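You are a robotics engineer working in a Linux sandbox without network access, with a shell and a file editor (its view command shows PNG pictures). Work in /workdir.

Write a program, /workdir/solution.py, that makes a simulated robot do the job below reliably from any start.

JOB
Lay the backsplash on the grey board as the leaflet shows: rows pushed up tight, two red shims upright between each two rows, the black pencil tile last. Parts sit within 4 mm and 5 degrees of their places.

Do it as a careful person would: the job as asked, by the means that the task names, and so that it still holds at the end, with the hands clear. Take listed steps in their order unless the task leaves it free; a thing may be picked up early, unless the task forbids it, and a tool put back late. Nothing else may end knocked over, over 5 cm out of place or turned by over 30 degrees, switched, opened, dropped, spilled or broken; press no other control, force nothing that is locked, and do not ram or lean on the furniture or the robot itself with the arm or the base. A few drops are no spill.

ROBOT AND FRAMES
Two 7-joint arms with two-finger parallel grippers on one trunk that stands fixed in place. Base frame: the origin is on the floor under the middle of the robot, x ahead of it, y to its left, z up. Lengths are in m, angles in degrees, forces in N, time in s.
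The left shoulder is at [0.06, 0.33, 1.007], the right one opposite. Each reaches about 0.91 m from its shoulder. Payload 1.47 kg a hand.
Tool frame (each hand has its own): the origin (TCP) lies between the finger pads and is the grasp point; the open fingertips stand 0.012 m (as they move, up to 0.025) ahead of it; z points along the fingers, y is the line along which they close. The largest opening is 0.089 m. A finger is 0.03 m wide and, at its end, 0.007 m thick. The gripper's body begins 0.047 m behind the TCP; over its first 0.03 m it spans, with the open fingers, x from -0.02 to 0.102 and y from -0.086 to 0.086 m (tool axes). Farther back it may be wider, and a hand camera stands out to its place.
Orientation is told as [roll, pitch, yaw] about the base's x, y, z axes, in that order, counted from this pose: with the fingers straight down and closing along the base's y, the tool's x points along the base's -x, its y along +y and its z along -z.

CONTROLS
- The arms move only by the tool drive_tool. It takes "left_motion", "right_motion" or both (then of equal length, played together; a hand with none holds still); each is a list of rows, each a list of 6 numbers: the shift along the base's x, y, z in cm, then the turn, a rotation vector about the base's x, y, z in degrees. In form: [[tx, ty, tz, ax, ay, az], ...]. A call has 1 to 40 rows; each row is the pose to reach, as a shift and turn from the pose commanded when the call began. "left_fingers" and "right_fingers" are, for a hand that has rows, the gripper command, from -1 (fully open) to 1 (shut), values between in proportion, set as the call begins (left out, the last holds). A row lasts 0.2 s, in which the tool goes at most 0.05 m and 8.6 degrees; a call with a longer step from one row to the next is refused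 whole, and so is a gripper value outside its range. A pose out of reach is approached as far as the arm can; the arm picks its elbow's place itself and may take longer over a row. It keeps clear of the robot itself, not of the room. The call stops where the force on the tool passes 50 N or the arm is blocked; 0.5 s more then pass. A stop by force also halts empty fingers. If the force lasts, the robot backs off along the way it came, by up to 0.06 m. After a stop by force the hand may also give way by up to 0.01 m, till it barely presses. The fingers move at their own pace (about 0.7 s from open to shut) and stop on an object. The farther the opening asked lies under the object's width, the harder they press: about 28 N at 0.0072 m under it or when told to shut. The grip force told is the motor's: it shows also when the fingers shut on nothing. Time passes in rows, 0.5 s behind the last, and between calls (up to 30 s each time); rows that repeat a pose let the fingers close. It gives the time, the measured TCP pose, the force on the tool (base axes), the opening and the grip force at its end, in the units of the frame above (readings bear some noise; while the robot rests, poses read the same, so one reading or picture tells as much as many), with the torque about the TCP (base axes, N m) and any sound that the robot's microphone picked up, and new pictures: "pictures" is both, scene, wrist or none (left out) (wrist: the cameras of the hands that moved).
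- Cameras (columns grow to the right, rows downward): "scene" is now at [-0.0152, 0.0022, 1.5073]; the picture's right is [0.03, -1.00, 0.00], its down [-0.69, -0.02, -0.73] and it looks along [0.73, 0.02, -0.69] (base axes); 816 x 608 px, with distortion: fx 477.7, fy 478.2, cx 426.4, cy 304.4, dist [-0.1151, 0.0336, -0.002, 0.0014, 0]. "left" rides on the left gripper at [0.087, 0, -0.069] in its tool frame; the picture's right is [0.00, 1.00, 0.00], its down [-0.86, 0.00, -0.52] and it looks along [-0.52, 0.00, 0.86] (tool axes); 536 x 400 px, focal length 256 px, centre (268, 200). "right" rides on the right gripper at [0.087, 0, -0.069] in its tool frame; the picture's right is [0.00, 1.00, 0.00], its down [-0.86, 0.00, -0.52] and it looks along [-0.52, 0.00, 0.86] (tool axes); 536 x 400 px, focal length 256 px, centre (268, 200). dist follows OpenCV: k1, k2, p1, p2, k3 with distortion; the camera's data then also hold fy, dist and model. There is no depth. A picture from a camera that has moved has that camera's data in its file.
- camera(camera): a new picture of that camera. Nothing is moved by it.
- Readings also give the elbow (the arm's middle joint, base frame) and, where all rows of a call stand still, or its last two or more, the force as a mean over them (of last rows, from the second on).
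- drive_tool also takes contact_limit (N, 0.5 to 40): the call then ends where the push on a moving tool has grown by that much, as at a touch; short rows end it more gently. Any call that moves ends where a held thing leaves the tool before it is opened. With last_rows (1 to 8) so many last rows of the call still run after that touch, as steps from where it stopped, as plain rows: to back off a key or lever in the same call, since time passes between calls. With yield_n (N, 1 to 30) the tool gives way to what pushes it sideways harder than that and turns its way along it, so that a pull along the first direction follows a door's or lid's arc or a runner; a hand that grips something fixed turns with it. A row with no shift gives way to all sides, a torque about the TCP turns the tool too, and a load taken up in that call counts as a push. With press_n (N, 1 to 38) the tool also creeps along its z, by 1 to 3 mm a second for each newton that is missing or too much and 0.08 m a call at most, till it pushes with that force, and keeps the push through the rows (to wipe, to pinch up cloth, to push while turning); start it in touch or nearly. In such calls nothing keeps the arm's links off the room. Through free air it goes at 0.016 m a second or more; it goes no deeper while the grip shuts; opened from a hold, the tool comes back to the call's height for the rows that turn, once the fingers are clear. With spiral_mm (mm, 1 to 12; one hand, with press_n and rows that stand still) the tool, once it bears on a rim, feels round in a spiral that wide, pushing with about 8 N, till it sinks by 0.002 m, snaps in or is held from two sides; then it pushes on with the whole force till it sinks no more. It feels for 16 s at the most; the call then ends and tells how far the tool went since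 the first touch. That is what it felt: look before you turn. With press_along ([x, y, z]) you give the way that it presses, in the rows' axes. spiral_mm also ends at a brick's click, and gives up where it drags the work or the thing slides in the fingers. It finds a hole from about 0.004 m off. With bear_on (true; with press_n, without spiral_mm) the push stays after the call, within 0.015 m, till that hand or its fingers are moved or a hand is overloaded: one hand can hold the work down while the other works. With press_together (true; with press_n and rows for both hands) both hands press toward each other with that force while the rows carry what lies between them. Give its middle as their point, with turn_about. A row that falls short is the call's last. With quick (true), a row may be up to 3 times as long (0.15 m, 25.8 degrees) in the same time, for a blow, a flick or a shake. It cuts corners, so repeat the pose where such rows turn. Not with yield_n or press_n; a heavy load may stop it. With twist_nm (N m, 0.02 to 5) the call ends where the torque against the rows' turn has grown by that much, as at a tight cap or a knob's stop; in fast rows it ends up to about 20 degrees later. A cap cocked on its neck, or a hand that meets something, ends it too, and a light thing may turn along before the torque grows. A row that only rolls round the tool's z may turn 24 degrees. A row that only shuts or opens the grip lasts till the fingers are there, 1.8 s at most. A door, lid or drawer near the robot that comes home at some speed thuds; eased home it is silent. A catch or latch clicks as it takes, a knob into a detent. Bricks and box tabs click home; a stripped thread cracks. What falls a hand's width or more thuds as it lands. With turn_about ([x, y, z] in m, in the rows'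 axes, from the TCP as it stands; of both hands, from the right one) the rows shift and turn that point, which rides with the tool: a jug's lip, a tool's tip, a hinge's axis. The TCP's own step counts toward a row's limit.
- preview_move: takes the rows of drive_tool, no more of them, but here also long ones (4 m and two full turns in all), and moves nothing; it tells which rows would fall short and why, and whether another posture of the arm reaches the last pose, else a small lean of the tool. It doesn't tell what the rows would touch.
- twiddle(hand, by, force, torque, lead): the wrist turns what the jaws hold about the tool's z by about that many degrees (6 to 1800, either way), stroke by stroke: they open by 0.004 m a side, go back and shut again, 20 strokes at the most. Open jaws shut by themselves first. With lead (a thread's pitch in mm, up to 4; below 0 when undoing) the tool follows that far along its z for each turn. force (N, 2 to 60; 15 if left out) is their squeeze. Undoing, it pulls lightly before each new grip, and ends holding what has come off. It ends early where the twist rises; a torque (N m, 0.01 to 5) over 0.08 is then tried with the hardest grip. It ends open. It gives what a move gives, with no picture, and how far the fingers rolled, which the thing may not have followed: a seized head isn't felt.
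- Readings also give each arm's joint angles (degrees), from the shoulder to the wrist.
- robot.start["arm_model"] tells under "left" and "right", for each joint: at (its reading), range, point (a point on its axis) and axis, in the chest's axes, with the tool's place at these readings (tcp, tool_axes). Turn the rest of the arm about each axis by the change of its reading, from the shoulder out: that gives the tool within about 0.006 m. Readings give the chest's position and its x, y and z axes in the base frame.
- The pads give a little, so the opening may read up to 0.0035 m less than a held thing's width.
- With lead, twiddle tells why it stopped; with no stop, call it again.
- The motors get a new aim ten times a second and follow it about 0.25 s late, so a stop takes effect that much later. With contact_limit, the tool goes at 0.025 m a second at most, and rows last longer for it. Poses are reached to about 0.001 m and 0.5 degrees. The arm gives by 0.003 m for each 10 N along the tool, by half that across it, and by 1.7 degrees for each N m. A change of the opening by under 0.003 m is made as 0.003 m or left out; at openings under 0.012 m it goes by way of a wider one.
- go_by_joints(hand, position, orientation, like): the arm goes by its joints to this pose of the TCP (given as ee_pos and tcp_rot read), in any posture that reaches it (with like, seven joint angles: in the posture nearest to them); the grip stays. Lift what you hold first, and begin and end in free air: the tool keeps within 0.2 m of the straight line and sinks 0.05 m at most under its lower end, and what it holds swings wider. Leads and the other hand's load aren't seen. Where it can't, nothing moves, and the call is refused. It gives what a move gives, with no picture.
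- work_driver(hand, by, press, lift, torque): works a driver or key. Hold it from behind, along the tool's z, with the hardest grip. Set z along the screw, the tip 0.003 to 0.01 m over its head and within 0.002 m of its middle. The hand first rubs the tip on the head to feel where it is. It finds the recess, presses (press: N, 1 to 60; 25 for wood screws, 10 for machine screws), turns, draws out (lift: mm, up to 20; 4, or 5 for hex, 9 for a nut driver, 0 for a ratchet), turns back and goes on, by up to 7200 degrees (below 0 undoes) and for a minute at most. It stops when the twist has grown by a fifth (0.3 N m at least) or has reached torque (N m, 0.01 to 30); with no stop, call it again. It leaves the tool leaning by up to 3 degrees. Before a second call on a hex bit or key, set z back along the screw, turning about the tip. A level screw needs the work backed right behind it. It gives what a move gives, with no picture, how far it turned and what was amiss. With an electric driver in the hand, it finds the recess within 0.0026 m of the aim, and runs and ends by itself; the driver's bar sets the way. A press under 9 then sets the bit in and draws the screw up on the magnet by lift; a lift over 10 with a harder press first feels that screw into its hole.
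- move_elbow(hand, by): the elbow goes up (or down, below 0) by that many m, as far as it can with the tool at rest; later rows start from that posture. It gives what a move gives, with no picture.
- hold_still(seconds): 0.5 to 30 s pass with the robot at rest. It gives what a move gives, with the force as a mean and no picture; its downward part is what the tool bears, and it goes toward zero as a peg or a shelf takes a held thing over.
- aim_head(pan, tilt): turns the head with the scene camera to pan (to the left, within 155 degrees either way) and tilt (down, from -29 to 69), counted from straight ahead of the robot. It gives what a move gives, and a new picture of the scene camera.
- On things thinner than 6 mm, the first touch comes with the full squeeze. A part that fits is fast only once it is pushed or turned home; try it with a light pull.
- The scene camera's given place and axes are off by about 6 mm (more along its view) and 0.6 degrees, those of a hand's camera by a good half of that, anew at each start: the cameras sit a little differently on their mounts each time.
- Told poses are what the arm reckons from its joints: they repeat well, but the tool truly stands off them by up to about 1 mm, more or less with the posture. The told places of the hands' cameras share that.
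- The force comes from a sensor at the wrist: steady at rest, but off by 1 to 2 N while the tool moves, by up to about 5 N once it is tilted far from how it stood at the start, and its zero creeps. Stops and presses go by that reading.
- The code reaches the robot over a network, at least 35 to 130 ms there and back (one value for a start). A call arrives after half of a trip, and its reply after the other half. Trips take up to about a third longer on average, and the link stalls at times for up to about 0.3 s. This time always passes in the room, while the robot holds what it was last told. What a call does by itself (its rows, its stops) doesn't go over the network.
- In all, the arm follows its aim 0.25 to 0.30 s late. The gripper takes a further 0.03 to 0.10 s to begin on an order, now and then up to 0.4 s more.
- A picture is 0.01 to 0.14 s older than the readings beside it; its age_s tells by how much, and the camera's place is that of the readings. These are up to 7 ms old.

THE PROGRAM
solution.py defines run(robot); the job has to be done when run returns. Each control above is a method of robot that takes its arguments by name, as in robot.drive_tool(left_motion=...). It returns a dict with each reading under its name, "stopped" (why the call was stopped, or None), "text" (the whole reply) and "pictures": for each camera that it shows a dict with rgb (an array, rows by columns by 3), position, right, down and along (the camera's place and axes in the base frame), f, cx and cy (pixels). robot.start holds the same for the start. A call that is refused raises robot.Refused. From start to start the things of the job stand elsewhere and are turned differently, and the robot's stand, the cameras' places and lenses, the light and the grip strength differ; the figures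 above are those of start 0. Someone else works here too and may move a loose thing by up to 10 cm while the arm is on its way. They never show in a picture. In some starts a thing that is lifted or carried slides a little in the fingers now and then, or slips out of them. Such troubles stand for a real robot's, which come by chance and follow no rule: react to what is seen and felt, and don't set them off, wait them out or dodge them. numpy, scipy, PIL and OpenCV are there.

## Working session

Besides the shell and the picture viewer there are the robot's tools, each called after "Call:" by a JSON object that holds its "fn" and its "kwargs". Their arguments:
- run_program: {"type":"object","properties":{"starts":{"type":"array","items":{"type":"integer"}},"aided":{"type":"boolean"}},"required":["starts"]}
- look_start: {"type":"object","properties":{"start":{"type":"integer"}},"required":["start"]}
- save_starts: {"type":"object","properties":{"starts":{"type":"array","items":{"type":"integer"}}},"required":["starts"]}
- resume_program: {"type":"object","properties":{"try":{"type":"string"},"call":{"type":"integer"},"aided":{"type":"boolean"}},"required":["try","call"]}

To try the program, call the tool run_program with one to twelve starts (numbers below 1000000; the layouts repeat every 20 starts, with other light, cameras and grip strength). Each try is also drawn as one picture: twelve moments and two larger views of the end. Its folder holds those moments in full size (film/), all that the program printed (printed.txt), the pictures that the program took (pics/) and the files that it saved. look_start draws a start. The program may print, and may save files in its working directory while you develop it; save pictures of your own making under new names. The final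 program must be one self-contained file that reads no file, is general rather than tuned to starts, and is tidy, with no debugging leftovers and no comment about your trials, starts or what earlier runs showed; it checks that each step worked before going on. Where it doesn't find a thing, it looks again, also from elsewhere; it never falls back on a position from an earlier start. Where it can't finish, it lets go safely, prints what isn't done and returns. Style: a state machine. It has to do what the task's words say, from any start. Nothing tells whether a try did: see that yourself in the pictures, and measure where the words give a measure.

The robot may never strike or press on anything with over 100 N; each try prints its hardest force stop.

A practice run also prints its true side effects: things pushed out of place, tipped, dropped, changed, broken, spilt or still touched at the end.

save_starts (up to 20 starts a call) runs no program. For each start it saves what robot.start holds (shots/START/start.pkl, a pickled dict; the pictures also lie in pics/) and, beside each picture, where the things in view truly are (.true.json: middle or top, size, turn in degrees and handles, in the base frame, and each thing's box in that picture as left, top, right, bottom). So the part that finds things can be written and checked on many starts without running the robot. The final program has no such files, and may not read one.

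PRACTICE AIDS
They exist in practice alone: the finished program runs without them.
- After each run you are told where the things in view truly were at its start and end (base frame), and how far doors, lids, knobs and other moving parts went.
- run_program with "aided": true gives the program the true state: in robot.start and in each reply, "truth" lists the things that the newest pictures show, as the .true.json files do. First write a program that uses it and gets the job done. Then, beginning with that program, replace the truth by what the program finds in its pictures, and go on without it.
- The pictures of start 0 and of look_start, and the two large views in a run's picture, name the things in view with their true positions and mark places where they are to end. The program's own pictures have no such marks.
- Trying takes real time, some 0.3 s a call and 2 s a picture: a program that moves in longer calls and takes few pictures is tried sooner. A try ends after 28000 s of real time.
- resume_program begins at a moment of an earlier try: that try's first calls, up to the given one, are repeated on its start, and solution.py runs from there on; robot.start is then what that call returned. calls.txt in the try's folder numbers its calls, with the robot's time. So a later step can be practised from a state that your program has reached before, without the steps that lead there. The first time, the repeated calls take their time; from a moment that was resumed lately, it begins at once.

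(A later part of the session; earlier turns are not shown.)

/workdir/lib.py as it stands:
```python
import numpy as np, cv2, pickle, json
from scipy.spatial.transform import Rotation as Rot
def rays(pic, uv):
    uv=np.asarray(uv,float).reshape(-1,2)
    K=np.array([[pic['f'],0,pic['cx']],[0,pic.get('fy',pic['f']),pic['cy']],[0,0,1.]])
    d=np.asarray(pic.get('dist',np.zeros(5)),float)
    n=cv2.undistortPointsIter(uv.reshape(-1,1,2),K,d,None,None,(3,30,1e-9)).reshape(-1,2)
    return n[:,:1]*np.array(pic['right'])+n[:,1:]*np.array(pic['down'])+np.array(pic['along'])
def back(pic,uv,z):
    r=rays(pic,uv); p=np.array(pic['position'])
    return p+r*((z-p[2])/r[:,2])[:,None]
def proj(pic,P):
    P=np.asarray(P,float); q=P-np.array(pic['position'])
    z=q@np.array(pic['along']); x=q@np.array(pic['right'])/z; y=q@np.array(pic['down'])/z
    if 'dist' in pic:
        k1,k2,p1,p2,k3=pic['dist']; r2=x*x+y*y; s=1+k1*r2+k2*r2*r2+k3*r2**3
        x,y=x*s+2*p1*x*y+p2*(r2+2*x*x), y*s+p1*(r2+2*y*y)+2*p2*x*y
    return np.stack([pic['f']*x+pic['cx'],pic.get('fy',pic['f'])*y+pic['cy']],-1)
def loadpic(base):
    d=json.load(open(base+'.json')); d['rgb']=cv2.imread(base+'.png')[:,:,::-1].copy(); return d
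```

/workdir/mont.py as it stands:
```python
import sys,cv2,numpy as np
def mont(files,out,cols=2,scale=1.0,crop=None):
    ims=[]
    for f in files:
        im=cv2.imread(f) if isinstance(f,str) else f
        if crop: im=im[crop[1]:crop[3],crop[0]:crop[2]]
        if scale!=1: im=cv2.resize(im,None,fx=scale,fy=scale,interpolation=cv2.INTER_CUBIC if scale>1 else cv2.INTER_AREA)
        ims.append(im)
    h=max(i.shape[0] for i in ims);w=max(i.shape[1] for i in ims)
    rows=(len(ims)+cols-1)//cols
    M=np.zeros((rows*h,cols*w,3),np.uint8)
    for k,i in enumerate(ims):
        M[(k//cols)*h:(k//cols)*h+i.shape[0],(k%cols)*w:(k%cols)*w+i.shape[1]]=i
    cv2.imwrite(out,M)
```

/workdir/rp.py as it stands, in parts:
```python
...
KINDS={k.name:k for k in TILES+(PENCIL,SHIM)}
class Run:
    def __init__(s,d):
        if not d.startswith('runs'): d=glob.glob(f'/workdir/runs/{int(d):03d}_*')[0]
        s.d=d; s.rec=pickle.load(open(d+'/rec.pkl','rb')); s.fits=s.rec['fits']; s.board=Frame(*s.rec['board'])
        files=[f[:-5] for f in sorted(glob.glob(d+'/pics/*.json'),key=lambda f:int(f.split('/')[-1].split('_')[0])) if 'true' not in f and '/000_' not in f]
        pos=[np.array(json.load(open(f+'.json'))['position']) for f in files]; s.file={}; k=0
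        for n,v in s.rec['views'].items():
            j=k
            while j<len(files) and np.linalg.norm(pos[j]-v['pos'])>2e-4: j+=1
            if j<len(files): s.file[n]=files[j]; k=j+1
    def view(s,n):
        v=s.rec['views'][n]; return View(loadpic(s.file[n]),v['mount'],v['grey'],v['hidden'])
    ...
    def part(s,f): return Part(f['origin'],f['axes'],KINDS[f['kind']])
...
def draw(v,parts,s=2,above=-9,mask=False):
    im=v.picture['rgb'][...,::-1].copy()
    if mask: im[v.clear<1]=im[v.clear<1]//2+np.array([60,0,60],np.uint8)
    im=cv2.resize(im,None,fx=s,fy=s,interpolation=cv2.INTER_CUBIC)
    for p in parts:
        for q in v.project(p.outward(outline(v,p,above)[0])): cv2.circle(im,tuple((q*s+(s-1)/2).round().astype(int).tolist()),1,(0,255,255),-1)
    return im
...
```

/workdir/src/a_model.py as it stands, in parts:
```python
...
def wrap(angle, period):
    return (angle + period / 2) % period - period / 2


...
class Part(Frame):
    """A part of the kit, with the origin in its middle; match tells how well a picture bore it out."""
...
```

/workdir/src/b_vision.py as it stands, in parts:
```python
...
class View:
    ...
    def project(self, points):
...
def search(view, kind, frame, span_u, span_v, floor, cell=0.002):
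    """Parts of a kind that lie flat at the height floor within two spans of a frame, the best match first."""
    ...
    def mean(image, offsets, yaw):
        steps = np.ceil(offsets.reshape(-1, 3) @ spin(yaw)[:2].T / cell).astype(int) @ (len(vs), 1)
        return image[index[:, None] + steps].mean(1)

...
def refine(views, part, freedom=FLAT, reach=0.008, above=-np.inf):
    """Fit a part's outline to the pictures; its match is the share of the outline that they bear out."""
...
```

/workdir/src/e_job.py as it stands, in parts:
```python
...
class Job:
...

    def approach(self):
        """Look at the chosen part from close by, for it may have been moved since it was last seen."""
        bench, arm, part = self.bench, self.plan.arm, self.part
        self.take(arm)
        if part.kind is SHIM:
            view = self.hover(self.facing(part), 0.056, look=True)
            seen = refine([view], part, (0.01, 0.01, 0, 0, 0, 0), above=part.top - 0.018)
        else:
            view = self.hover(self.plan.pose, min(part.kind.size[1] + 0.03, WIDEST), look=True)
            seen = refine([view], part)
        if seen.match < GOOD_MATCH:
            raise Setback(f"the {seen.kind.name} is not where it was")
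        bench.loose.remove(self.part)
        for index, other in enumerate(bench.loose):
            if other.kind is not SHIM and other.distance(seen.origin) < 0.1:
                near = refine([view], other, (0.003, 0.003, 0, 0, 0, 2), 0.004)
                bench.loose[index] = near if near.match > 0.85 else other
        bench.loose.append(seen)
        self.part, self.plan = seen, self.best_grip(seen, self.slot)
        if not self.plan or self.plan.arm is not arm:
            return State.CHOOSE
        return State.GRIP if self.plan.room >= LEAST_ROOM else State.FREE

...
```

```bash
cd /workdir && cat > lg.sh <<'E'
#!/bin/bash
# lg.sh RUN START PATTERN NLINES
sed -E 's/ j\[[^]]*\]//' /workdir/runs/$(printf %03d $1)_start$2/log.txt | cut -c1-${5:-170} | grep -m1 -A$4 -- "$3"
E
chmod +x lg.sh; ./lg.sh 11 0 "^APPROACH .pencil" 30 230; ./lg.sh 11 7 "^APPROACH .pencil" 14 230; ./lg.sh 11 19 "^APPROACH .pencil" 18 230; grep -h "stopped\|the force" runs/011_start0/log.txt | tail -1
```

```text
APPROACH [pencil tile of row 5 at +0 mm]
   #351 t882.9 drive r n9 uvh[ 141.  -176.1   80. ] rot[  -0.2    9.5 -172.1] F[0.4 0.  0.1] w0.0456  PIC 
  seen pencil tile uvh [ 140.2 -180.9   -3. ] rpy [0.  0.  7.2] m1.00 ('right', array([ 7.3109, 10.    ]), np.float64(0.014))
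GRIP [pencil tile of row 5 at +0 mm]
   #352 t884.5 drive r n5 uvh[ 140.1 -181.1   36.8] rot[  -0.2    9.5 -172.5] F[0.3 0.  0.1] w0.0225  
   #353 t886.8 drive r n8 uvh[ 140.2 -181.3   19.9] rot[  -0.2    9.5 -172.5] F[ 0.3 -0.4  0.5] w0.0225 contact_limit=4.0 
   #354 t888.4 drive r n4 uvh[ 140.2 -181.3   20.1] rot[  -0.1    9.6 -172.5] F[ 0.4 -0.4  0.6] w0.0159  
  held pencil tile uvh [ 140.3 -181.2   -3. ] rpy [0.  0.  7.2] m0.00 in tool [-3.8 -0.  22.7] [-0.1 -9.6  0.2]
CARRY [pencil tile of row 5 at +0 mm]
   #355 t894.6 drive r n28 uvh[232.2   0.4  83.5] rot[ -0.2   9.2 -89.7] F[ 0.4 -0.2 -1. ] w0.0159  PIC 
  held pencil tile uvh [232.2   0.   65.1] rpy [ 0.1 -1.3 90.2] m0.00 in tool [-3.3  0.  18.1] [-0.1 -7.9  0. ]
SET_DOWN [pencil tile of row 5 at +0 mm]
   #356 t895.9 drive r n3 uvh[232.3  -9.6  57.7] rot[ -0.3   2.5 -89.7] F[ 0.1 -0.1 -1.1] w0.0159  
   #357 t898.2 drive r n8 uvh[232.7  -8.8  46.1] rot[ -0.4   2.9 -89.6] F[ 0.   0.3 -0.1] w0.0159 contact_limit=3.0 stopped in row 8 (right hand): the force on the tool changed by as much as was asked; the commanded pose now l
  SETBACK the pencil tile did not find the batten
RECOVER [pencil tile of row 5 at +0 mm]
   #358 t903.0 drive r n21 uvh[ 140.  -181.1   31.6] rot[  -0.1    9.3 -172.4] F[ 0.4 -0.2 -1.1] w0.0159  
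   #359 t906.6 drive r n16 uvh[ 140.3 -181.2   19.9] rot[  -0.1    9.3 -172.4] F[-0.3 -0.3  1.4] w0.0159 contact_limit=3.0 stopped in row 15 (right hand): the force on the tool changed by as much as was asked; the commanded pose n
   #360 t908.2 drive r n4 uvh[ 140.3 -181.2   19.9] rot[  -0.1    9.3 -172.4] F[ 0.  -0.4  0.3] w0.0204  
   #361 t909.4 drive r n3 uvh[ 140.1 -181.    70.8] rot[  -0.1    9.5 -172.4] F[ 0.  -0.2  0.1] w0.0204  
SURVEY [pencil tile of row 5 at +0 mm]
   #362 t913.6 drive r n18 uvh[-170.8 -379.1  269.1] rot[  -0.4   -0.1 -179.5] F[-0.1 -0.1  0.1] w0.0204  
   #363 camera
  loose pencil tile uvh [ 142.9 -181.2   -3. ] rpy [0.  0.  7.7] m1.00
CHOOSE [pencil tile of row 5 at +0 mm]
APPROACH [pencil tile of row 5 at +0 mm]
   #364 t918.5 drive r n16 uvh[ 142.7 -180.9   80. ] rot[  -0.4    9.6 -171.8] F[ 0.1 -0.3  0.1] w0.0465  PIC 
  seen pencil tile uvh [ 140.3 -180.4   -3. ] rpy [0.  0.  7.5] m1.00 ('right', array([ 7.6582, 10.    ]), np.float64(0.0135))
GRIP [pencil tile of row 5 at +0 mm]
   #365 t920.2 drive r n5 uvh[ 140.  -179.8   36.8] rot[  -0.4    9.6 -171.8] F[0.2 0.1 0.2] w0.0225  
   #366 t922.4 drive r n8 uvh[ 140.5 -180.5   19.7] rot[  -0.3    9.6 -171.8] F[-0.1 -1.1 -0.3] w0.0225 contact_limit=4.0 
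APPROACH [pencil tile of row 5 at +0 mm]
   #343 t866.1 drive l n18 uvh[-120.8  410.7  268.7] rot[   0.5    0.5 -180. ] F[ 0.7 -0.4  0.5] w0.0000  
   #344 t870.1 drive r n17 uvh[ 185.5 -175.2   77.8] rot[ -0.1   0.3 176.6] F[ 0.2  0.1 -0.1] w0.0459  PIC 
  seen pencil tile uvh [ 184.4 -176.7   -3. ] rpy [ 0.   0.  -3.1] m0.98 ('right', array([-2.9083,  0.    ]), np.float64(0.011))
GRIP [pencil tile of row 5 at +0 mm]
   #345 t871.8 drive r n5 uvh[ 183.8 -177.    34.6] rot[ -0.1   0.3 176.6] F[ 0.3 -0.2 -0.2] w0.0201  
   #346 t873.7 drive r n8 uvh[ 184.5 -175.9   25.7] rot[ -0.2   0.3 176.6] F[ 0.4 -0.1 -0.1] w0.0201 contact_limit=4.0 stopped in row 6 (right hand): the force on the tool changed by as much as was asked; the commanded pose now l
  SETBACK the fingers met something beside the pencil tile
RECOVER [pencil tile of row 5 at +0 mm]
   #347 t875.3 drive r n4 uvh[ 184.3 -176.7   25.5] rot[ -0.1   0.3 176.6] F[0.2 0.  0. ] w0.0248  
   #348 t876.5 drive r n3 uvh[ 184.2 -176.4   76.2] rot[ -0.1   0.3 176.6] F[ 0.2 -0.1 -0.1] w0.0248  
SURVEY [pencil tile of row 5 at +0 mm]
   #349 t881.0 drive r n19 uvh[-122.2 -428.9  268.4] rot[ -0.2   0.5 179.7] F[ 0.4  0.1 -0.3] w0.0248  
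   #350 camera
  loose pencil tile uvh [ 184.4 -177.2   -3. ] rpy [ 0.   0.  -3.6] m1.00
APPROACH [pencil tile of row 5 at +0 mm]
   #349 t861.8 drive r n9 uvh[ 108.  -197.3   79.8] rot[   0.1    9.8 -177.9] F[-0.3  0.9  0.3] w0.0456  PIC 
  seen pencil tile uvh [ 110.8 -197.3   -3. ] rpy [0.  0.  1.9] m1.00 ('right', array([ 2.1568, 10.    ]), 0.018)
GRIP [pencil tile of row 5 at +0 mm]
   #350 t863.4 drive r n5 uvh[ 109.9 -197.7   36.8] rot[   0.1    9.8 -177.9] F[-0.4  0.7  0.3] w0.0269  
   #351 t865.6 drive r n8 uvh[ 110.8 -197.4   20.5] rot[   0.1    9.8 -177.8] F[-0.4  1.   0.4] w0.0269 contact_limit=4.0 
   #352 t867.2 drive r n4 uvh[ 110.9 -197.4   20.6] rot[   0.1    9.9 -177.9] F[-0.1  1.   0.8] w0.0160  
  held pencil tile uvh [ 110.8 -197.4   -3. ] rpy [0.  0.  1.9] m0.00 in tool [-4.1 -0.  23.3] [ 0.1 -9.9 -0.1]
CARRY [pencil tile of row 5 at +0 mm]
   #353 t874.0 drive r n30 uvh[231.5   0.1  83.4] rot[ -0.2   9.7 -89.8] F[-0.3  1.  -1.1] w0.0160  PIC 
  held pencil tile uvh [231.5  -0.3  65.6] rpy [ 0.3 -1.6 90.2] m0.00 in tool [-3.4  0.  17.4] [ 0.1 -8.1 -0.2]
SET_DOWN [pencil tile of row 5 at +0 mm]
   #354 t875.2 drive r n3 uvh[231.4  -8.9  56.9] rot[  0.    2.5 -89.8] F[-0.1  1.  -1.1] w0.0160  
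   #355 t877.3 drive r n8 uvh[233.   -9.1  47.6] rot[  0.    2.9 -89.8] F[-0.4  0.6 -0.4] w0.0160 contact_limit=3.0 stopped in row 8 (right hand): the force on the tool changed by as much as was asked; the commanded pose now l
  SETBACK the pencil tile did not find the batten
RECOVER [pencil tile of row 5 at +0 mm]
   #356 t882.4 drive r n22 uvh[ 110.6 -197.7   32. ] rot[   0.     9.8 -178.1] F[-0.2  1.  -0.9] w0.0160  
   #357 t886.1 drive r n16 uvh[ 110.8 -197.5   20.4] rot[   0.     9.8 -178.1] F[-0.1  0.8 -0.5] w0.0160 contact_limit=3.0 stopped in row 16 (right hand): the force on the tool changed by as much as was asked; the commanded pose n
   #358 t887.8 drive r n4 uvh[ 110.9 -197.5   20.4] rot[   0.     9.8 -178.1] F[-0.1  0.8  0.2] w0.0218  
   #422 t1075.6 drive r n8 uvh[232.8  -9.5  44.5] rot[  0.    4.6 -90. ] F[-0.2 -0.3  1. ] w0.0159 j[ 19  58   6  58  -1  62 -67] contact_limit=3.0 stopped in row 8 (right hand): the force on the tool changed by as much as was asked; the commanded pose now l
```

View /workdir/runs/011_start0/film.png

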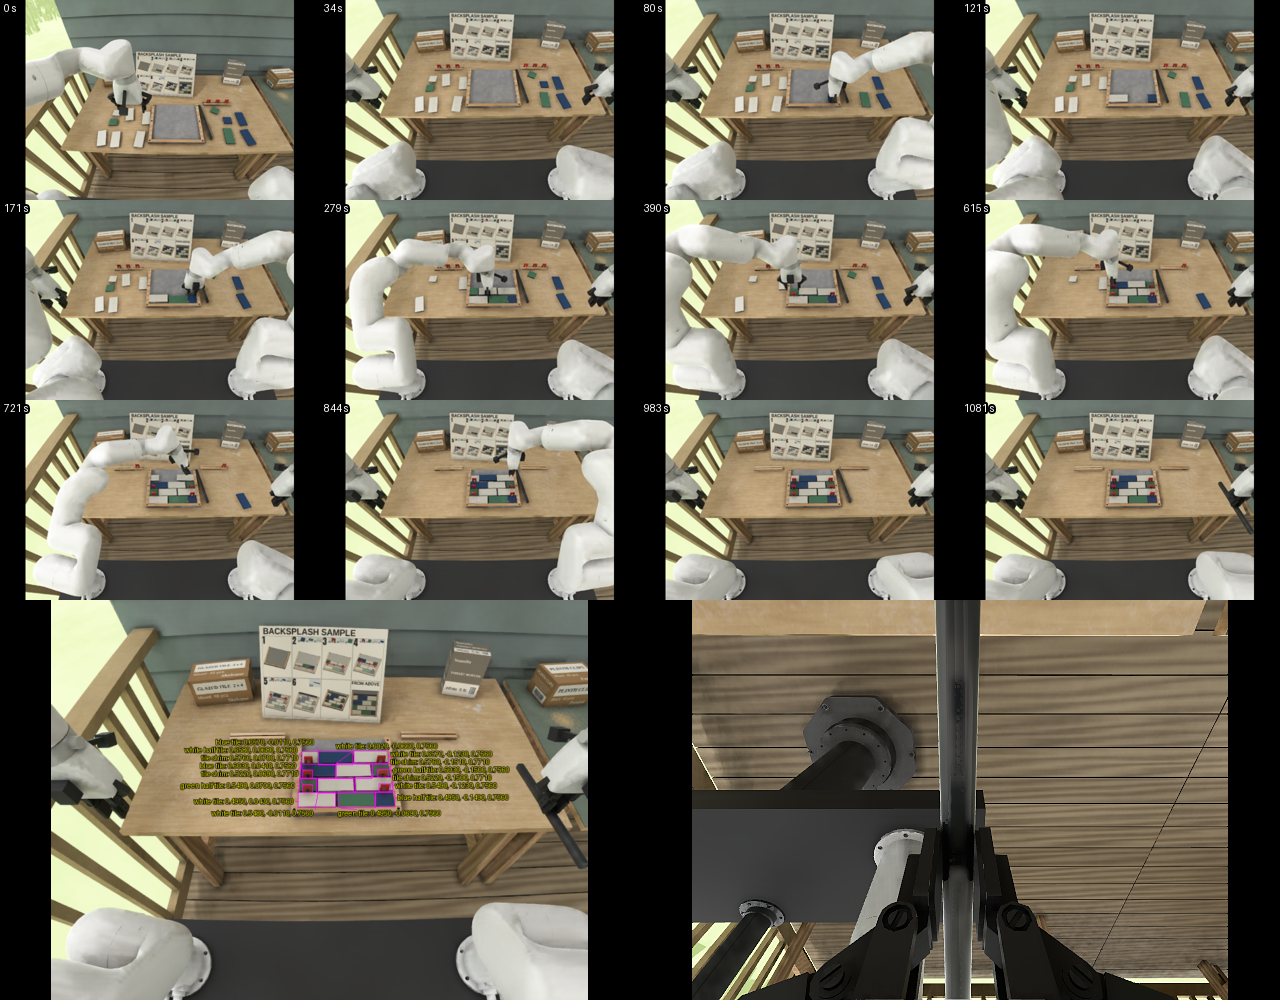

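```bash
cd /workdir && sed -i "s|        if not d.startswith('runs'): d=glob.glob(f'/workdir/runs/{int(d):03d}_\*')\[0\]|        if not d.startswith('runs'): a,_,b=d.partition('.'); d=glob.glob(f'/workdir/runs/{int(a):03d}_'+('start'+b if b else '*'))[0]|" rp.py && cat > t2.py <<'E'
from rp import *
ims=[]
for r,n in (('11.7',344),('11.0',351),('11.0',355),('11.7',350)):
    R=Run(r)
    f=[f for f in R.fits if f['views']==[n] and f['kind']=='pencil tile'][0]; v=R.view(n)
    p=Part(f['out'][0],f['out'][1],KINDS[f['kind']])
    im=draw(v,[p],2 if n!=350 else 4)
    if n==350:
        c=(v.project(p.origin)*4).astype(int); im=im[c[1]-400:c[1]+400,c[0]-536:c[0]+536]
    ims.append(im)
mont(ims,'v/a.png',2,0.8)
E
python3 t2.py; ./lg.sh 11 7 "^APPROACH .pencil" 80 150 | grep -A3 "seen" | grep -v "GRIP\|--"
```

```text
  seen pencil tile uvh [ 184.4 -176.7   -3. ] rpy [ 0.   0.  -3.1] m0.98 ('right', array([-2.9083,  0.    ]), np.float64(0.011))
   #345 t871.8 drive r n5 uvh[ 183.8 -177.    34.6] rot[ -0.1   0.3 176.6] F[ 0.3 -0.2 -0.2] w0.0201  
   #346 t873.7 drive r n8 uvh[ 184.5 -175.9   25.7] rot[ -0.2   0.3 176.6] F[ 0.4 -0.1 -0.1] w0.0201 contact_limit=4.0 stopped in row 6 (right hand): 
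  seen pencil tile uvh [ 184.3 -176.7   -3. ] rpy [ 0.   0.  -3.1] m1.00 ('right', array([-2.9857,  0.    ]), np.float64(0.011))
   #352 t887.8 drive r n5 uvh[ 184.4 -176.9   34.3] rot[  0.    0.4 176.5] F[-0.1 -0.1 -0.1] w0.0201  
   #353 t889.7 drive r n8 uvh[ 184.5 -176.4   25.7] rot[ -0.1   0.4 176.5] F[ 0.2 -0.1  0.6] w0.0201 contact_limit=4.0 stopped in row 7 (right hand): 
  seen pencil tile uvh [ 184.4 -176.6   -3. ] rpy [ 0.   0.  -3.1] m1.00 ('right', array([-2.9198,  0.    ]), np.float64(0.011))
   #359 t903.8 drive r n5 uvh[ 184.5 -176.5   34.5] rot[ -0.1   0.4 176.8] F[ 0.1 -0.1  0.1] w0.0201  
   #360 t905.6 drive r n8 uvh[ 184.5 -176.3   25.7] rot[ -0.1   0.4 176.8] F[ 0.3 -0.1  0.3] w0.0201 contact_limit=4.0 stopped in row 6 (right hand): 
  seen pencil tile uvh [ 184.6 -176.6   -3. ] rpy [ 0.   0.  -3.1] m0.98 ('right', array([-2.937,  0.   ]), np.float64(0.011))
   #366 t919.6 drive r n5 uvh[ 184.6 -177.2   34.2] rot[  0.1   0.2 176.6] F[ 0.2 -0.2 -0.3] w0.0201  
   #367 t921.5 drive r n8 uvh[ 185.1 -176.6   26. ] rot[  0.    0.2 176.6] F[ 0.1 -0.2  0.4] w0.0201 contact_limit=4.0 stopped in row 6 (right hand): 
  seen pencil tile uvh [ 184.4 -176.8   -3. ] rpy [ 0.   0.  -3.1] m0.98 ('right', array([-2.9107,  0.    ]), np.float64(0.011))
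   #373 t935.5 drive r n5 uvh[ 183.9 -176.8   34.2] rot[ -0.1   0.2 176.9] F[ 0.1  0.1 -0.2] w0.0201  
   #374 t937.2 drive r n8 uvh[ 184.2 -176.2   25.7] rot[ -0.2   0.2 176.9] F[-0.1 -0.2  0.1] w0.0197 contact_limit=4.0 stopped in row 6 (right hand): 
  seen pencil tile uvh [ 184.3 -176.5   -3. ] rpy [ 0.   0.  -3.1] m0.98 ('right', array([-2.9408,  0.    ]), np.float64(0.011))
   #380 t951.4 drive r n5 uvh[ 184.  -177.1   34.1] rot[  0.2   0.3 176.6] F[ 0.2  0.1 -0.3] w0.0197  
```

View /workdir/v/a.png

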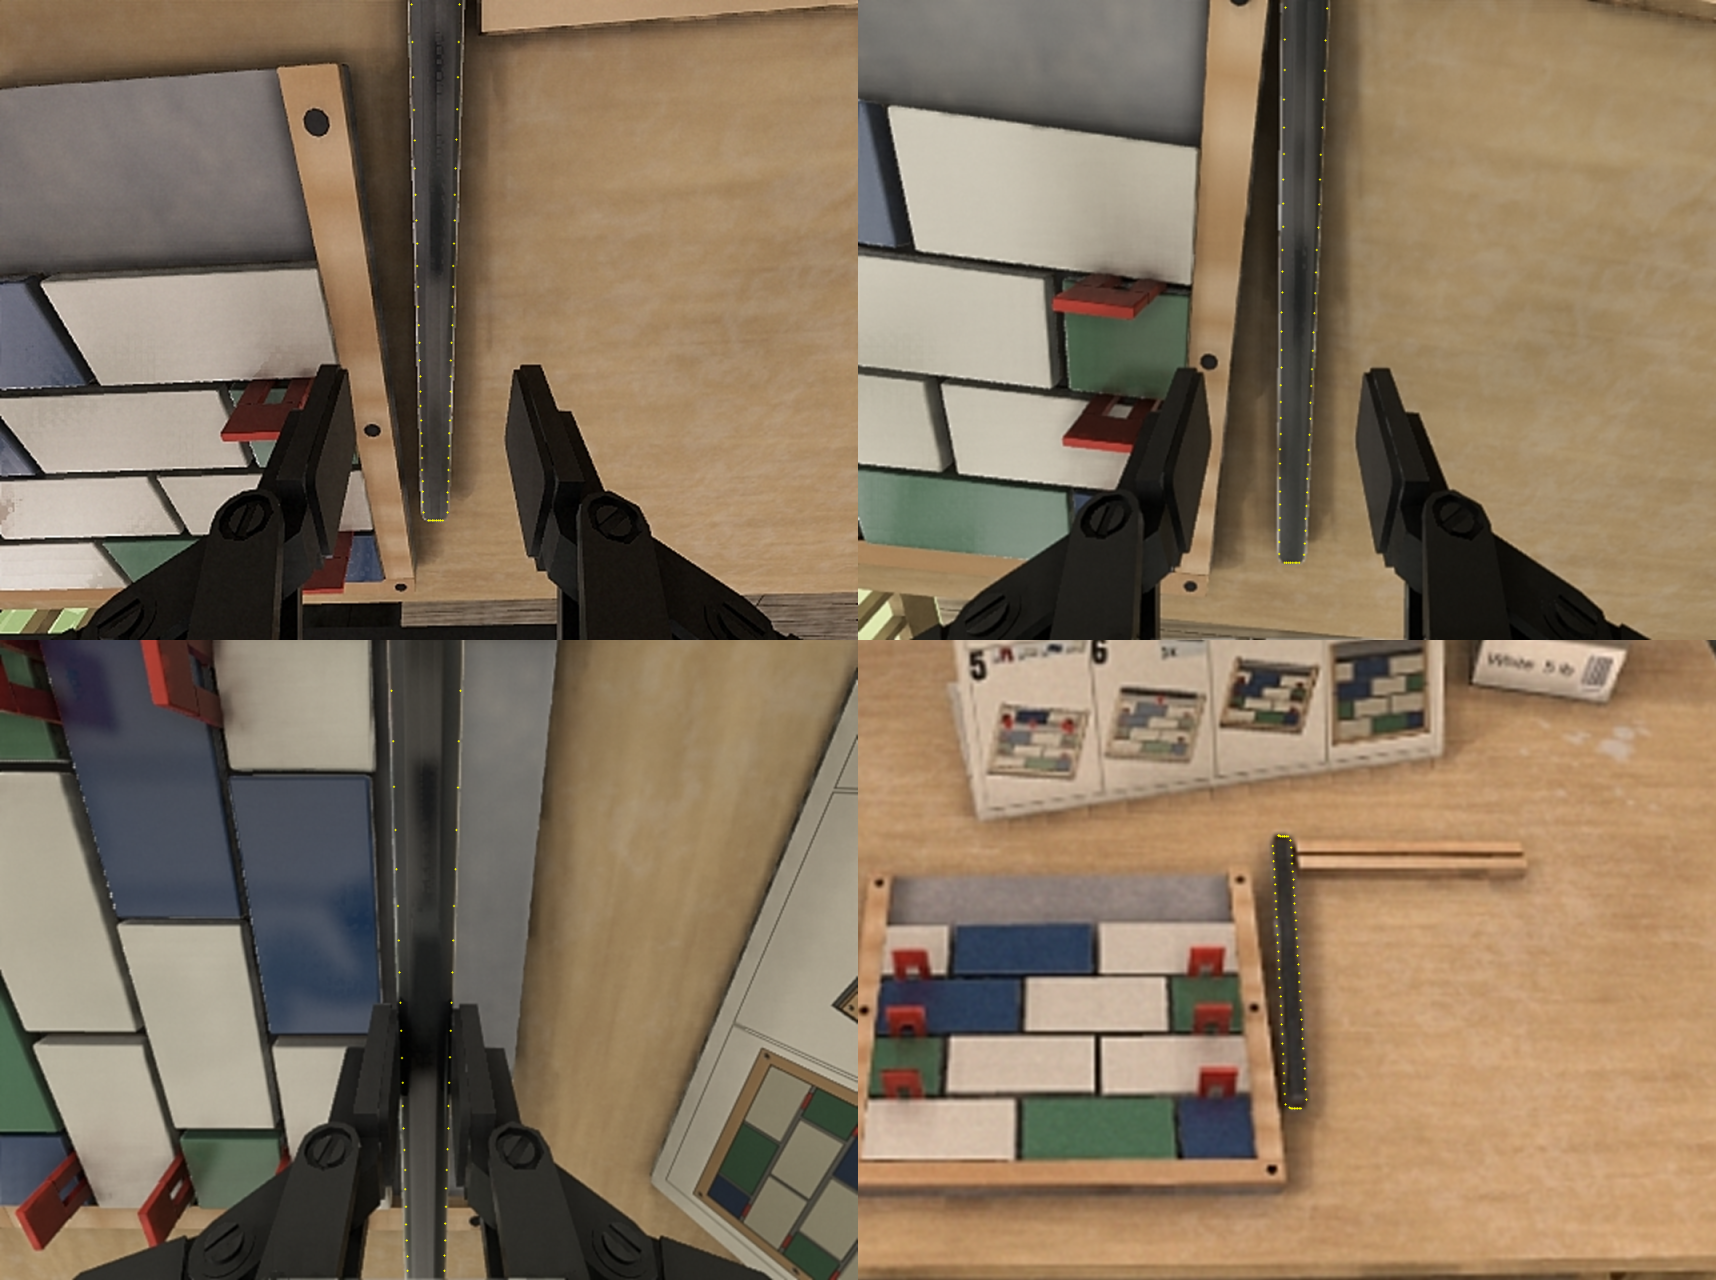

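```bash
cd /workdir && cat > t_log.py <<'E'
import re,sys,glob,numpy as np
def parse(path):
    out=[];st=None
    for l in open(path):
        m=re.match(r'([A-Z_]+) \[(.*)\]',l)
        if m: st=dict(state=m[1],slot=m[2],calls=[],notes=[]); out.append(st); continue
        m=re.search(r'#(\d+) t(\S+) (\w+) (\w) n(\d+) uvh\[(.*?)\] rot\[(.*?)\] F\[(.*?)\] w(\S+) j\[(.*?)\](.*)',l)
        f=lambda s:np.array(s.split(),float)
        if m: st['calls'].append(dict(n=int(m[1]),t=float(m[2]),side=m[4],p=f(m[6]),rot=f(m[7]),F=f(m[8]),w=float(m[9]),j=f(m[10]),stop='stopped' in m[11],rest=m[11]))
        elif st: st['notes'].append(l.strip())
    return out
if __name__=='__main__':
  for d in sorted(glob.glob('runs/%03d_*'%int(sys.argv[1]))):
    L=parse(d+'/log.txt'); print(d)
    for i,s in enumerate(L):
        if s['state']=='SET_DOWN' and 'pencil' not in s['slot']:
            g=L[i-2]['calls'][-1]; c=s['calls'][-2]
            print('  %-36s %s tilt %4.1f grip h %.1f down %.1f diff %.1f calls %d'%(s['slot'],g['side'],g['rot'][1],g['p'][2],c['p'][2],c['p'][2]-g['p'][2]-(7 if 'shim' in s['slot'] else 11),len(s['calls'])), 'F',c['F'],'Fopen',s['calls'][-1]['F'])
E
python3 t_log.py 11
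```

```text
runs/011_start0
  blue half tile of row 1 at -110 mm   r tilt  0.0 grip h 14.0 down 24.8 diff -0.2 calls 6 F [0.  0.2 0.6] Fopen [0.  0.  0.2]
  white tile of row 1 at +82 mm        l tilt -0.2 grip h 13.6 down 25.2 diff 0.6 calls 6 F [-0.2 -1.7  0.8] Fopen [0.  0.  0.1]
  green tile of row 1 at -28 mm        r tilt  0.1 grip h 13.0 down 24.2 diff 0.2 calls 6 F [ 0.3 -0.1  0. ] Fopen [-0.3  0.  -0.1]
  green half tile of row 2 at +110 mm  l tilt  0.3 grip h 14.2 down 26.1 diff 0.9 calls 6 F [ 0.3 -1.5  0.2] Fopen [ 0.4 -0.4  0.2]
  white tile of row 2 at -82 mm        l tilt  0.1 grip h 13.9 down 25.2 diff 0.3 calls 6 F [ 0.7  2.6 -0.7] Fopen [ 0.2 -0.3  0. ]
  white tile of row 2 at +28 mm        l tilt  0.1 grip h 13.3 down 24.8 diff 0.5 calls 5 F [ 0.4 -0.7  0.5] Fopen [-0.1 -0.5 -0.2]
  shim of row 2 at -110 mm             r tilt  0.0 grip h 40.1 down 46.7 diff -0.4 calls 5 F [ 0.  -0.2  0.2] Fopen [ 0.1 -0.1  0.1]
  shim of row 2 at +110 mm             l tilt  0.1 grip h 40.3 down 47.1 diff -0.2 calls 5 F [ 0.3 -0.3  0.8] Fopen [ 0.4 -0.5  0.3]
  blue tile of row 3 at +82 mm         r tilt  0.6 grip h 13.6 down 25.0 diff 0.4 calls 6 F [0.1 0.  0.8] Fopen [-0.1 -0.4  0.1]
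  green half tile of row 3 at -110 mm  r tilt  0.3 grip h 13.5 down 25.3 diff 0.8 calls 6 F [0.4 2.9 0.4] Fopen [ 0.1 -0.2 -0.3]
  white tile of row 3 at -28 mm        l tilt  0.3 grip h 14.0 down 26.1 diff 1.1 calls 6 F [ 0.1 -1.  -0.2] Fopen [ 0.4 -0.9 -0.1]
  shim of row 3 at -110 mm             r tilt  0.3 grip h 40.2 down 46.6 diff -0.6 calls 5 F [-0.1 -0.3  0.6] Fopen [0.2 0.  0.3]
  shim of row 3 at +110 mm             l tilt -0.2 grip h 40.4 down 47.4 diff 0.0 calls 5 F [ 0.  -0.9  0.6] Fopen [-0.1 -1.   0. ]
  white half tile of row 4 at +110 mm  l tilt  0.1 grip h 14.2 down 25.3 diff 0.1 calls 6 F [ 0.6 -1.2  0.5] Fopen [-0.2 -0.8  0.2]
  white tile of row 4 at -82 mm        l tilt 28.0 grip h 18.1 down 29.4 diff 0.3 calls 6 F [-0.5 -1.4 -0.1] Fopen [-0.1 -1.6  0.5]
  blue tile of row 4 at +28 mm         r tilt -0.2 grip h 14.2 down 25.1 diff -0.1 calls 5 F [ 0.  -0.2  1. ] Fopen [ 0.2 -0.2  0.5]
  shim of row 4 at +110 mm             l tilt  0.0 grip h 40.5 down 47.4 diff -0.1 calls 5 F [ 0.  -0.9  0.5] Fopen [-0.4 -0.9  0.4]
  shim of row 4 at -110 mm             r tilt -0.4 grip h 39.6 down 46.6 diff 0.0 calls 5 F [ 0.4 -0.3  0.4] Fopen [ 0.2 -0.4 -0.2]
runs/011_start19
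  blue half tile of row 1 at -110 mm   r tilt -0.2 grip h 13.9 down 24.9 diff -0.0 calls 6 F [-0.3  0.2  0.3] Fopen [0.  0.3 0. ]
  white tile of row 1 at +82 mm        l tilt  0.2 grip h 13.4 down 25.2 diff 0.8 calls 6 F [-0.3 -0.7  0.4] Fopen [-0.1  0.   0. ]
  green tile of row 1 at -28 mm        r tilt  0.1 grip h 14.0 down 25.1 diff 0.1 calls 6 F [-0.2  0.3  0.4] Fopen [-0.3  0.1  0.2]
  green half tile of row 2 at +110 mm  l tilt -0.2 grip h 14.1 down 26.1 diff 1.0 calls 6 F [ 0.3 -1.8 -1.5] Fopen [ 0.2  0.  -0.2]
  white tile of row 2 at -82 mm        l tilt -0.2 grip h 14.0 down 25.3 diff 0.3 calls 6 F [0.3 0.  0.1] Fopen [ 0.3 -0.1 -0.2]
  white tile of row 2 at +28 mm        l tilt -0.2 grip h 13.4 down 25.2 diff 0.8 calls 5 F [ 0.3 -0.1 -0.1] Fopen [ 0.2 -0.1 -0.4]
  shim of row 2 at -110 mm             r tilt -0.1 grip h 39.7 down 46.7 diff 0.0 calls 5 F [-0.1 -0.1  0.1] Fopen [ 0.  -0.1  0. ]
  shim of row 2 at +110 mm             l tilt -0.4 grip h 40.0 down 46.8 diff -0.2 calls 5 F [ 0.2 -0.1 -0.2] Fopen [-0.1  0.  -0.5]
  blue tile of row 3 at +82 mm         r tilt -0.2 grip h 13.5 down 25.1 diff 0.6 calls 6 F [ 0.4  0.1 -0.7] Fopen [0.1 0.4 0. ]
  green half tile of row 3 at -110 mm  r tilt -0.2 grip h 14.2 down 26.2 diff 1.0 calls 6 F [0.3 0.8 0.6] Fopen [0.2 0.4 0.1]
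  white tile of row 3 at -28 mm        l tilt -0.4 grip h 13.9 down 25.3 diff 0.4 calls 5 F [0.1 0.2 0. ] Fopen [ 0.2  0.1 -0.3]
  shim of row 3 at -110 mm             r tilt -0.1 grip h 40.1 down 47.2 diff 0.1 calls 5 F [0.1 0.4 0.3] Fopen [0.  0.4 0.1]
  shim of row 3 at +110 mm             l tilt -0.3 grip h 40.4 down 47.6 diff 0.2 calls 5 F [ 0.2  0.3 -0.3] Fopen [ 0.1  0.1 -0.6]
  white half tile of row 4 at +110 mm  l tilt -0.4 grip h 14.2 down 25.6 diff 0.4 calls 6 F [ 0.7  0.3 -0.1] Fopen [ 0.5  0.2 -0.4]
  white tile of row 4 at -82 mm        l tilt 27.5 grip h 18.1 down 29.2 diff 0.1 calls 6 F [0.  0.2 1. ] Fopen [ 0.6 -0.3 -0.2]
  blue tile of row 4 at +28 mm         r tilt -0.2 grip h 13.8 down 25.1 diff 0.3 calls 5 F [-0.1  0.8  0.5] Fopen [-0.4  0.7  0.3]
  shim of row 4 at +110 mm             l tilt -0.4 grip h 40.1 down 47.1 diff 0.0 calls 5 F [ 0.4 -0.1 -0.1] Fopen [ 0.3  0.1 -0.6]
  shim of row 4 at -110 mm             r tilt  0.0 grip h 40.2 down 47.2 diff 0.0 calls 5 F [-0.2  0.7  0.7] Fopen [-0.1  0.8  0.5]
runs/011_start7
  blue half tile of row 1 at -110 mm   r tilt  0.2 grip h 13.6 down 24.6 diff 0.0 calls 6 F [-0.2 -0.4  0.1] Fopen [-0.3 -0.6 -0.1]
  white tile of row 1 at +82 mm        l tilt  0.0 grip h 12.9 down 23.9 diff -0.0 calls 6 F [ 0.1 -0.3 -0.3] Fopen [0.1 0.  0. ]
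  green tile of row 1 at -28 mm        r tilt  0.2 grip h 13.3 down 30.5 diff 6.2 calls 5 F [-0.4 -0.4  0.6] Fopen [-0.4 -0.3  0.1]
  green half tile of row 2 at +110 mm  l tilt  0.3 grip h 14.0 down 25.1 diff 0.1 calls 6 F [ 0.2 -0.5  0.1] Fopen [ 0.1 -0.1 -0.1]
  white tile of row 2 at -82 mm        l tilt  0.4 grip h 13.6 down 24.9 diff 0.3 calls 6 F [0.6 0.2 0.1] Fopen [ 0.3 -0.1  0. ]
  white tile of row 2 at +28 mm        l tilt  0.4 grip h 13.9 down 25.2 diff 0.3 calls 5 F [ 0.1 -0.2  0.5] Fopen [ 0.4 -0.2  0. ]
  shim of row 2 at -110 mm             r tilt -0.3 grip h 40.5 down 47.5 diff 0.0 calls 5 F [-0.1 -0.2 -0.3] Fopen [-0.4 -0.1 -0.6]
  shim of row 2 at +110 mm             l tilt  0.3 grip h 40.1 down 47.1 diff 0.0 calls 5 F [ 0.2 -0.3  0.3] Fopen [ 0.1 -0.3 -0.1]
  blue tile of row 3 at +82 mm         r tilt  0.0 grip h 14.2 down 25.1 diff -0.1 calls 6 F [-0.5 -0.3 -0.1] Fopen [-0.1 -0.3 -0.4]
  green half tile of row 3 at -110 mm  r tilt  0.0 grip h 13.7 down 25.3 diff 0.6 calls 6 F [-0.3 -0.2  0. ] Fopen [-0.4 -0.1 -0.3]
  white tile of row 3 at -28 mm        l tilt  0.8 grip h 14.0 down 25.4 diff 0.4 calls 6 F [ 0.7 -0.6  0.8] Fopen [ 0.5 -0.6  0. ]
  shim of row 3 at -110 mm             r tilt  0.0 grip h 40.0 down 46.6 diff -0.4 calls 5 F [-0.2 -0.1  0. ] Fopen [-0.3 -0.1 -0.1]
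  shim of row 3 at +110 mm             l tilt  0.8 grip h 40.5 down 47.6 diff 0.1 calls 5 F [ 0.2 -0.5  0.3] Fopen [ 0.2 -0.6  0. ]
  white half tile of row 4 at +110 mm  l tilt  0.1 grip h 13.7 down 24.7 diff 0.0 calls 6 F [ 0.5 -0.5  0.3] Fopen [ 0.6 -0.5  0. ]
  white tile of row 4 at -82 mm        l tilt  0.1 grip h 13.9 down 25.3 diff 0.4 calls 6 F [ 0.9 -0.7  0.5] Fopen [ 0.5 -0.6  0.3]
  blue tile of row 4 at +28 mm         r tilt  0.4 grip h 13.9 down 25.3 diff 0.4 calls 5 F [ 0.1 -0.2  0.2] Fopen [-0.2 -0.4  0. ]
  shim of row 4 at +110 mm             l tilt -0.3 grip h 40.4 down 47.2 diff -0.2 calls 5 F [ 0.6 -0.4  0.4] Fopen [ 0.7 -0.4  0.5]
  shim of row 4 at -110 mm             r tilt  0.4 grip h 39.9 down 46.9 diff 0.0 calls 5 F [ 0.3 -0.5  0.3] Fopen [ 0.3 -0.1 -0.1]
```

```bash
cd /workdir && cat > t_err.py <<'E'
from rp import *
import collections
def cases(runs,states):
    out=[]
    for r in runs:
        R=Run(r); done=set()
        for f in R.fits:
            n=f['views'][0]
            if f['state'] not in states or f['kind']=='pencil tile' or n not in R.file: continue
            if f['state'] in('approach','carry') and n in done: continue
            done.add(n)
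            T=[t for t in R.rec['views'][f['views'][-1]]['truth'] if t['name'].replace('tile shim','shim')==f['kind']]
            if not T: continue
            t=min(T,key=lambda t:np.linalg.norm(t['centre']-f['origin']))
            if np.linalg.norm(t['centre']-f['origin'])>0.012: continue
            out.append((r,R,f,t))
    return out
if __name__=='__main__':
    E=collections.defaultdict(list)
    for r,R,f,t in cases(sys.argv[2:],sys.argv[1].split(',')):
        vs=[R.view(n) for n in f['views']]; q=refine(vs,R.part(f),f['freedom'],f['reach'],f['above'])
        e=(q.origin-t['centre'])*1000; c=-vs[0].camera.axes[:,1]*(1,1,0); c/=np.linalg.norm(c)
        E[f['state'],q.kind.colour].append((e@c,np.cross(c,e)[2],e[2],wrap(q.yaw-t['yaw'],90),q.match))
    for k in sorted(E):
        a=np.array(E[k]); print(k,len(a),'mean',a.mean(0).round(2),'sd',a.std(0).round(2),'max',abs(a[:,:4]).max(0).round(1),'minmatch %.2f'%a[:,4].min())
E
python3 t_err.py approach,carry,inspect,check 11.0 11.7 11.19; grep -h "laid shim\|^CENTRE\|^FREE" runs/011_*/log.txt; for s in 0 7 19; do grep "check" runs/011_start$s/log.txt | tail -18 | grep -v "m1.00.*err \[[ -]*[01]\.[0-9 ]* *-\?[01]\."; done
```

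```text
('approach', 'blue') 9 mean [-0.31  0.44  0.    0.1   1.  ] sd [0.7  0.65 0.15 0.3  0.  ] max [1.4 1.5 0.2 0.5] minmatch 1.00
('approach', 'green') 9 mean [-0.53  0.39  0.    0.11  1.  ] sd [0.98 0.65 0.15 0.21 0.  ] max [2.3 1.4 0.2 0.4] minmatch 1.00
('approach', 'red') 12 mean [0.33 0.28 0.   0.18 0.99] sd [0.96 0.58 0.15 0.05 0.02] max [1.7 1.  0.2 0.2] minmatch 0.94
('approach', 'white') 20 mean [-0.83  0.72 -0.01  0.19  1.  ] sd [0.93 0.65 0.14 0.39 0.  ] max [2.  1.7 0.2 1. ] minmatch 1.00
('carry', 'blue') 9 mean [ 0.46 -0.51  0.51  0.15  0.99] sd [0.78 0.53 0.74 0.36 0.02] max [1.5 1.5 1.9 0.7] minmatch 0.93
('carry', 'green') 9 mean [ 0.87 -0.33  0.87  0.13  1.  ] sd [0.88 0.53 0.32 0.38 0.  ] max [2.6 1.2 1.7 0.6] minmatch 1.00
('carry', 'white') 18 mean [ 0.07 -0.4   0.58  0.1   0.95] sd [1.29 0.53 0.59 0.22 0.05] max [2.  1.2 1.7 0.6] minmatch 0.82
('check', 'blue') 21 mean [0.51 0.32 0.   0.32 0.89] sd [0.8  0.63 0.15 0.32 0.13] max [2.1 1.2 0.2 0.8] minmatch 0.73
('check', 'green') 27 mean [ 0.33 -0.17  0.    0.15  0.95] sd [1.04 1.09 0.15 0.32 0.09] max [3.  2.  0.2 0.8] minmatch 0.77
('check', 'red') 28 mean [ 0.19  0.66 -0.01 -0.15  0.99] sd [0.85 0.64 0.14 3.54 0.02] max [2.5 1.9 0.2 5.3] minmatch 0.93
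('check', 'white') 42 mean [-0.05  0.52  0.    0.14  0.92] sd [1.04 0.66 0.15 0.35 0.08] max [2.2 2.2 0.2 1. ] minmatch 0.79
('inspect', 'blue') 9 mean [-0.67 -0.33  0.    0.07  1.  ] sd [0.73 0.77 0.15 0.26 0.  ] max [2.  1.5 0.2 0.4] minmatch 1.00
('inspect', 'green') 9 mean [-0.12 -0.44  0.    0.19  0.96] sd [0.74 0.74 0.15 0.29 0.06] max [1.3 1.9 0.2 0.8] minmatch 0.83
('inspect', 'red') 36 mean [-0.18 -0.5   0.84 -5.4   0.82] sd [0.73 1.41 0.93 8.96 0.19] max [ 1.5  4.6  3.4 31.8] minmatch 0.38
('inspect', 'white') 18 mean [-0.97 -0.51  0.    0.13  1.  ] sd [0.43 0.56 0.15 0.21 0.  ] max [1.8 1.5 0.2 0.5] minmatch 1.00
  laid shim uvh [  49.1 -109.8   19.4] rpy [-14.7  -0.2  89.4] m0.94 err [-3.1  0.2 -0.6]
  laid shim uvh [ 54.2 109.4  20.5] rpy [10.8  0.1 89.6] m0.81 err [ 2.  -0.6 -0.4]
  laid shim uvh [ 104.6 -110.1   20. ] rpy [-14.1  -0.1  89.6] m1.00 err [-2.  -0.1 -0.4]
  laid shim uvh [107.8 109.8  20. ] rpy [ 1.2  0.  88.5] m1.00 err [ 1.2 -0.2 -1.5]
FREE [white tile of row 4 at -82 mm]
  laid shim uvh [160.3 109.6  20. ] rpy [-0.9  0.  91.8] m1.00 err [-0.7 -0.4  1.8]
  laid shim uvh [ 163.5 -110.2   20. ] rpy [ 1.8 -0.  91.5] m0.97 err [ 2.5 -0.2  1.5]
  laid shim uvh [  49.1 -109.9   19.4] rpy [-16.8  -0.4  88.8] m0.97 err [-3.1  0.1 -1.2]
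  laid shim uvh [ 51.8 109.5  20. ] rpy [-2.2  0.  90.5] m1.00 err [-0.4 -0.5  0.5]
  laid shim uvh [ 105.2 -110.2   20. ] rpy [-12.5  -0.   89.6] m0.99 err [-1.4 -0.2 -0.4]
  laid shim uvh [106.  109.6  20. ] rpy [-1.1  0.  90.9] m1.00 err [-0.6 -0.4  0.9]
FREE [white tile of row 4 at -82 mm]
  laid shim uvh [161.1 109.6  20. ] rpy [ 0.3 -0.  90.1] m1.00 err [ 0.1 -0.4  0.1]
  laid shim uvh [ 158.1 -109.6   19.4] rpy [-18.4  -0.3  89. ] m0.96 err [-2.9  0.4 -1. ]
  laid shim uvh [  49.3 -109.8   19.4] rpy [-21.8   0.1  90.1] m1.00 err [-2.9  0.2  0.1]
  laid shim uvh [ 47.3 109.9  18.8] rpy [-19.    0.6  91.9] m0.96 err [-4.9 -0.1  1.9]
  laid shim uvh [ 103.3 -109.5   19.3] rpy [-23.   -0.4  89. ] m1.00 err [-3.3  0.5 -1. ]
  laid shim uvh [107.9 110.3  20. ] rpy [-0.3 -0.  88.3] m0.86 err [ 1.3  0.3 -1.7]
  laid shim uvh [162.4 110.3  20. ] rpy [ 5.   0.  89.9] m0.83 err [ 1.4  0.3 -0.1]
  laid shim uvh [ 162.3 -108.9   20.8] rpy [ 2.2  0.6 86.8] m0.96 err [ 1.3  1.1 -3.2]
  check white tile uvh [24.3 83.7  5. ] rpy [ 0.   0.  89.7] m0.81 err [-0.7  1.2 -0.3]
  check green tile uvh [ 25.4 -30.5   5. ] rpy [ 0.   0.  89.5] m1.00 err [ 0.4 -3.  -0.5]
  check blue half tile uvh [  25.7 -109.2    5. ] rpy [ 0.  0. 90.] m0.73 err [ 0.7  0.8 -0. ]
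  check green half tile uvh [ 79.2 110.9   5. ] rpy [ 0.   0.  90.6] m0.77 err [-0.2  0.9  0.6]
  check white tile uvh [ 78.8 -83.    5. ] rpy [ 0.   0.  90.2] m0.84 err [-0.6 -0.5  0.2]
  check shim uvh [  52.2 -109.4   20. ] rpy [ 0.3 -0.3 86.5] m0.98 err [ 0.   0.6 -3.5]
  check green half tile uvh [ 133.6 -110.1    5. ] rpy [ 0.   0.  90.2] m0.97 err [-0.2 -0.1  0.2]
  check white half tile uvh [189.  108.9   5. ] rpy [ 0.   0.  89.3] m0.86 err [ 0.8 -1.1 -0.7]
  check white tile uvh [188.1 -83.2   5. ] rpy [ 0.   0.  90.8] m0.93 err [-0.1 -0.7  0.8]
  check white tile uvh [24.  83.9  5. ] rpy [ 0.   0.  89.6] m0.83 err [-1.   1.4 -0.4]
  check blue half tile uvh [  25.1 -108.4    5. ] rpy [ 0.   0.  90.6] m0.75 err [0.1 1.6 0.6]
  check green half tile uvh [ 79.5 111.7   5. ] rpy [ 0.   0.  89.5] m0.78 err [ 0.1  1.7 -0.5]
  check white tile uvh [ 78.5 -82.1   5. ] rpy [ 0.  0. 90.] m0.90 err [-0.9  0.4  0. ]
  check white half tile uvh [188.2 111.7   5. ] rpy [ 0.   0.  89.8] m0.85 err [ 0.   1.7 -0.2]
  check white tile uvh [188.4 -81.8   5. ] rpy [ 0.   0.  90.2] m0.94 err [0.2 0.7 0.2]
  check white tile uvh [24.2 83.7  5. ] rpy [ 0.   0.  89.8] m0.81 err [-0.8  1.2 -0.2]
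  check green tile uvh [ 24.4 -29.8   5. ] rpy [ 0.  0. 90.] m1.00 err [-0.6 -2.3 -0. ]
  check blue half tile uvh [  25.7 -109.3    5. ] rpy [ 0.   0.  90.5] m0.74 err [0.7 0.7 0.5]
  check green half tile uvh [ 79.1 110.9   5. ] rpy [ 0.  0. 90.] m0.79 err [-0.3  0.9  0. ]
  check white tile uvh [ 78.8 -82.5   5. ] rpy [ 0.   0.  90.3] m0.90 err [-0.6  0.   0.3]
  check shim uvh [106.3 109.7  20. ] rpy [ 2.   0.1 92.9] m0.98 err [-0.3 -0.3  2.9]
  check white half tile uvh [188.4 110.3   5. ] rpy [ 0.   0.  89.4] m0.84 err [ 0.2  0.3 -0.6]
  check white tile uvh [187.7 -81.8   5. ] rpy [ 0.   0.  91.2] m0.92 err [-0.5  0.7  1.2]
```

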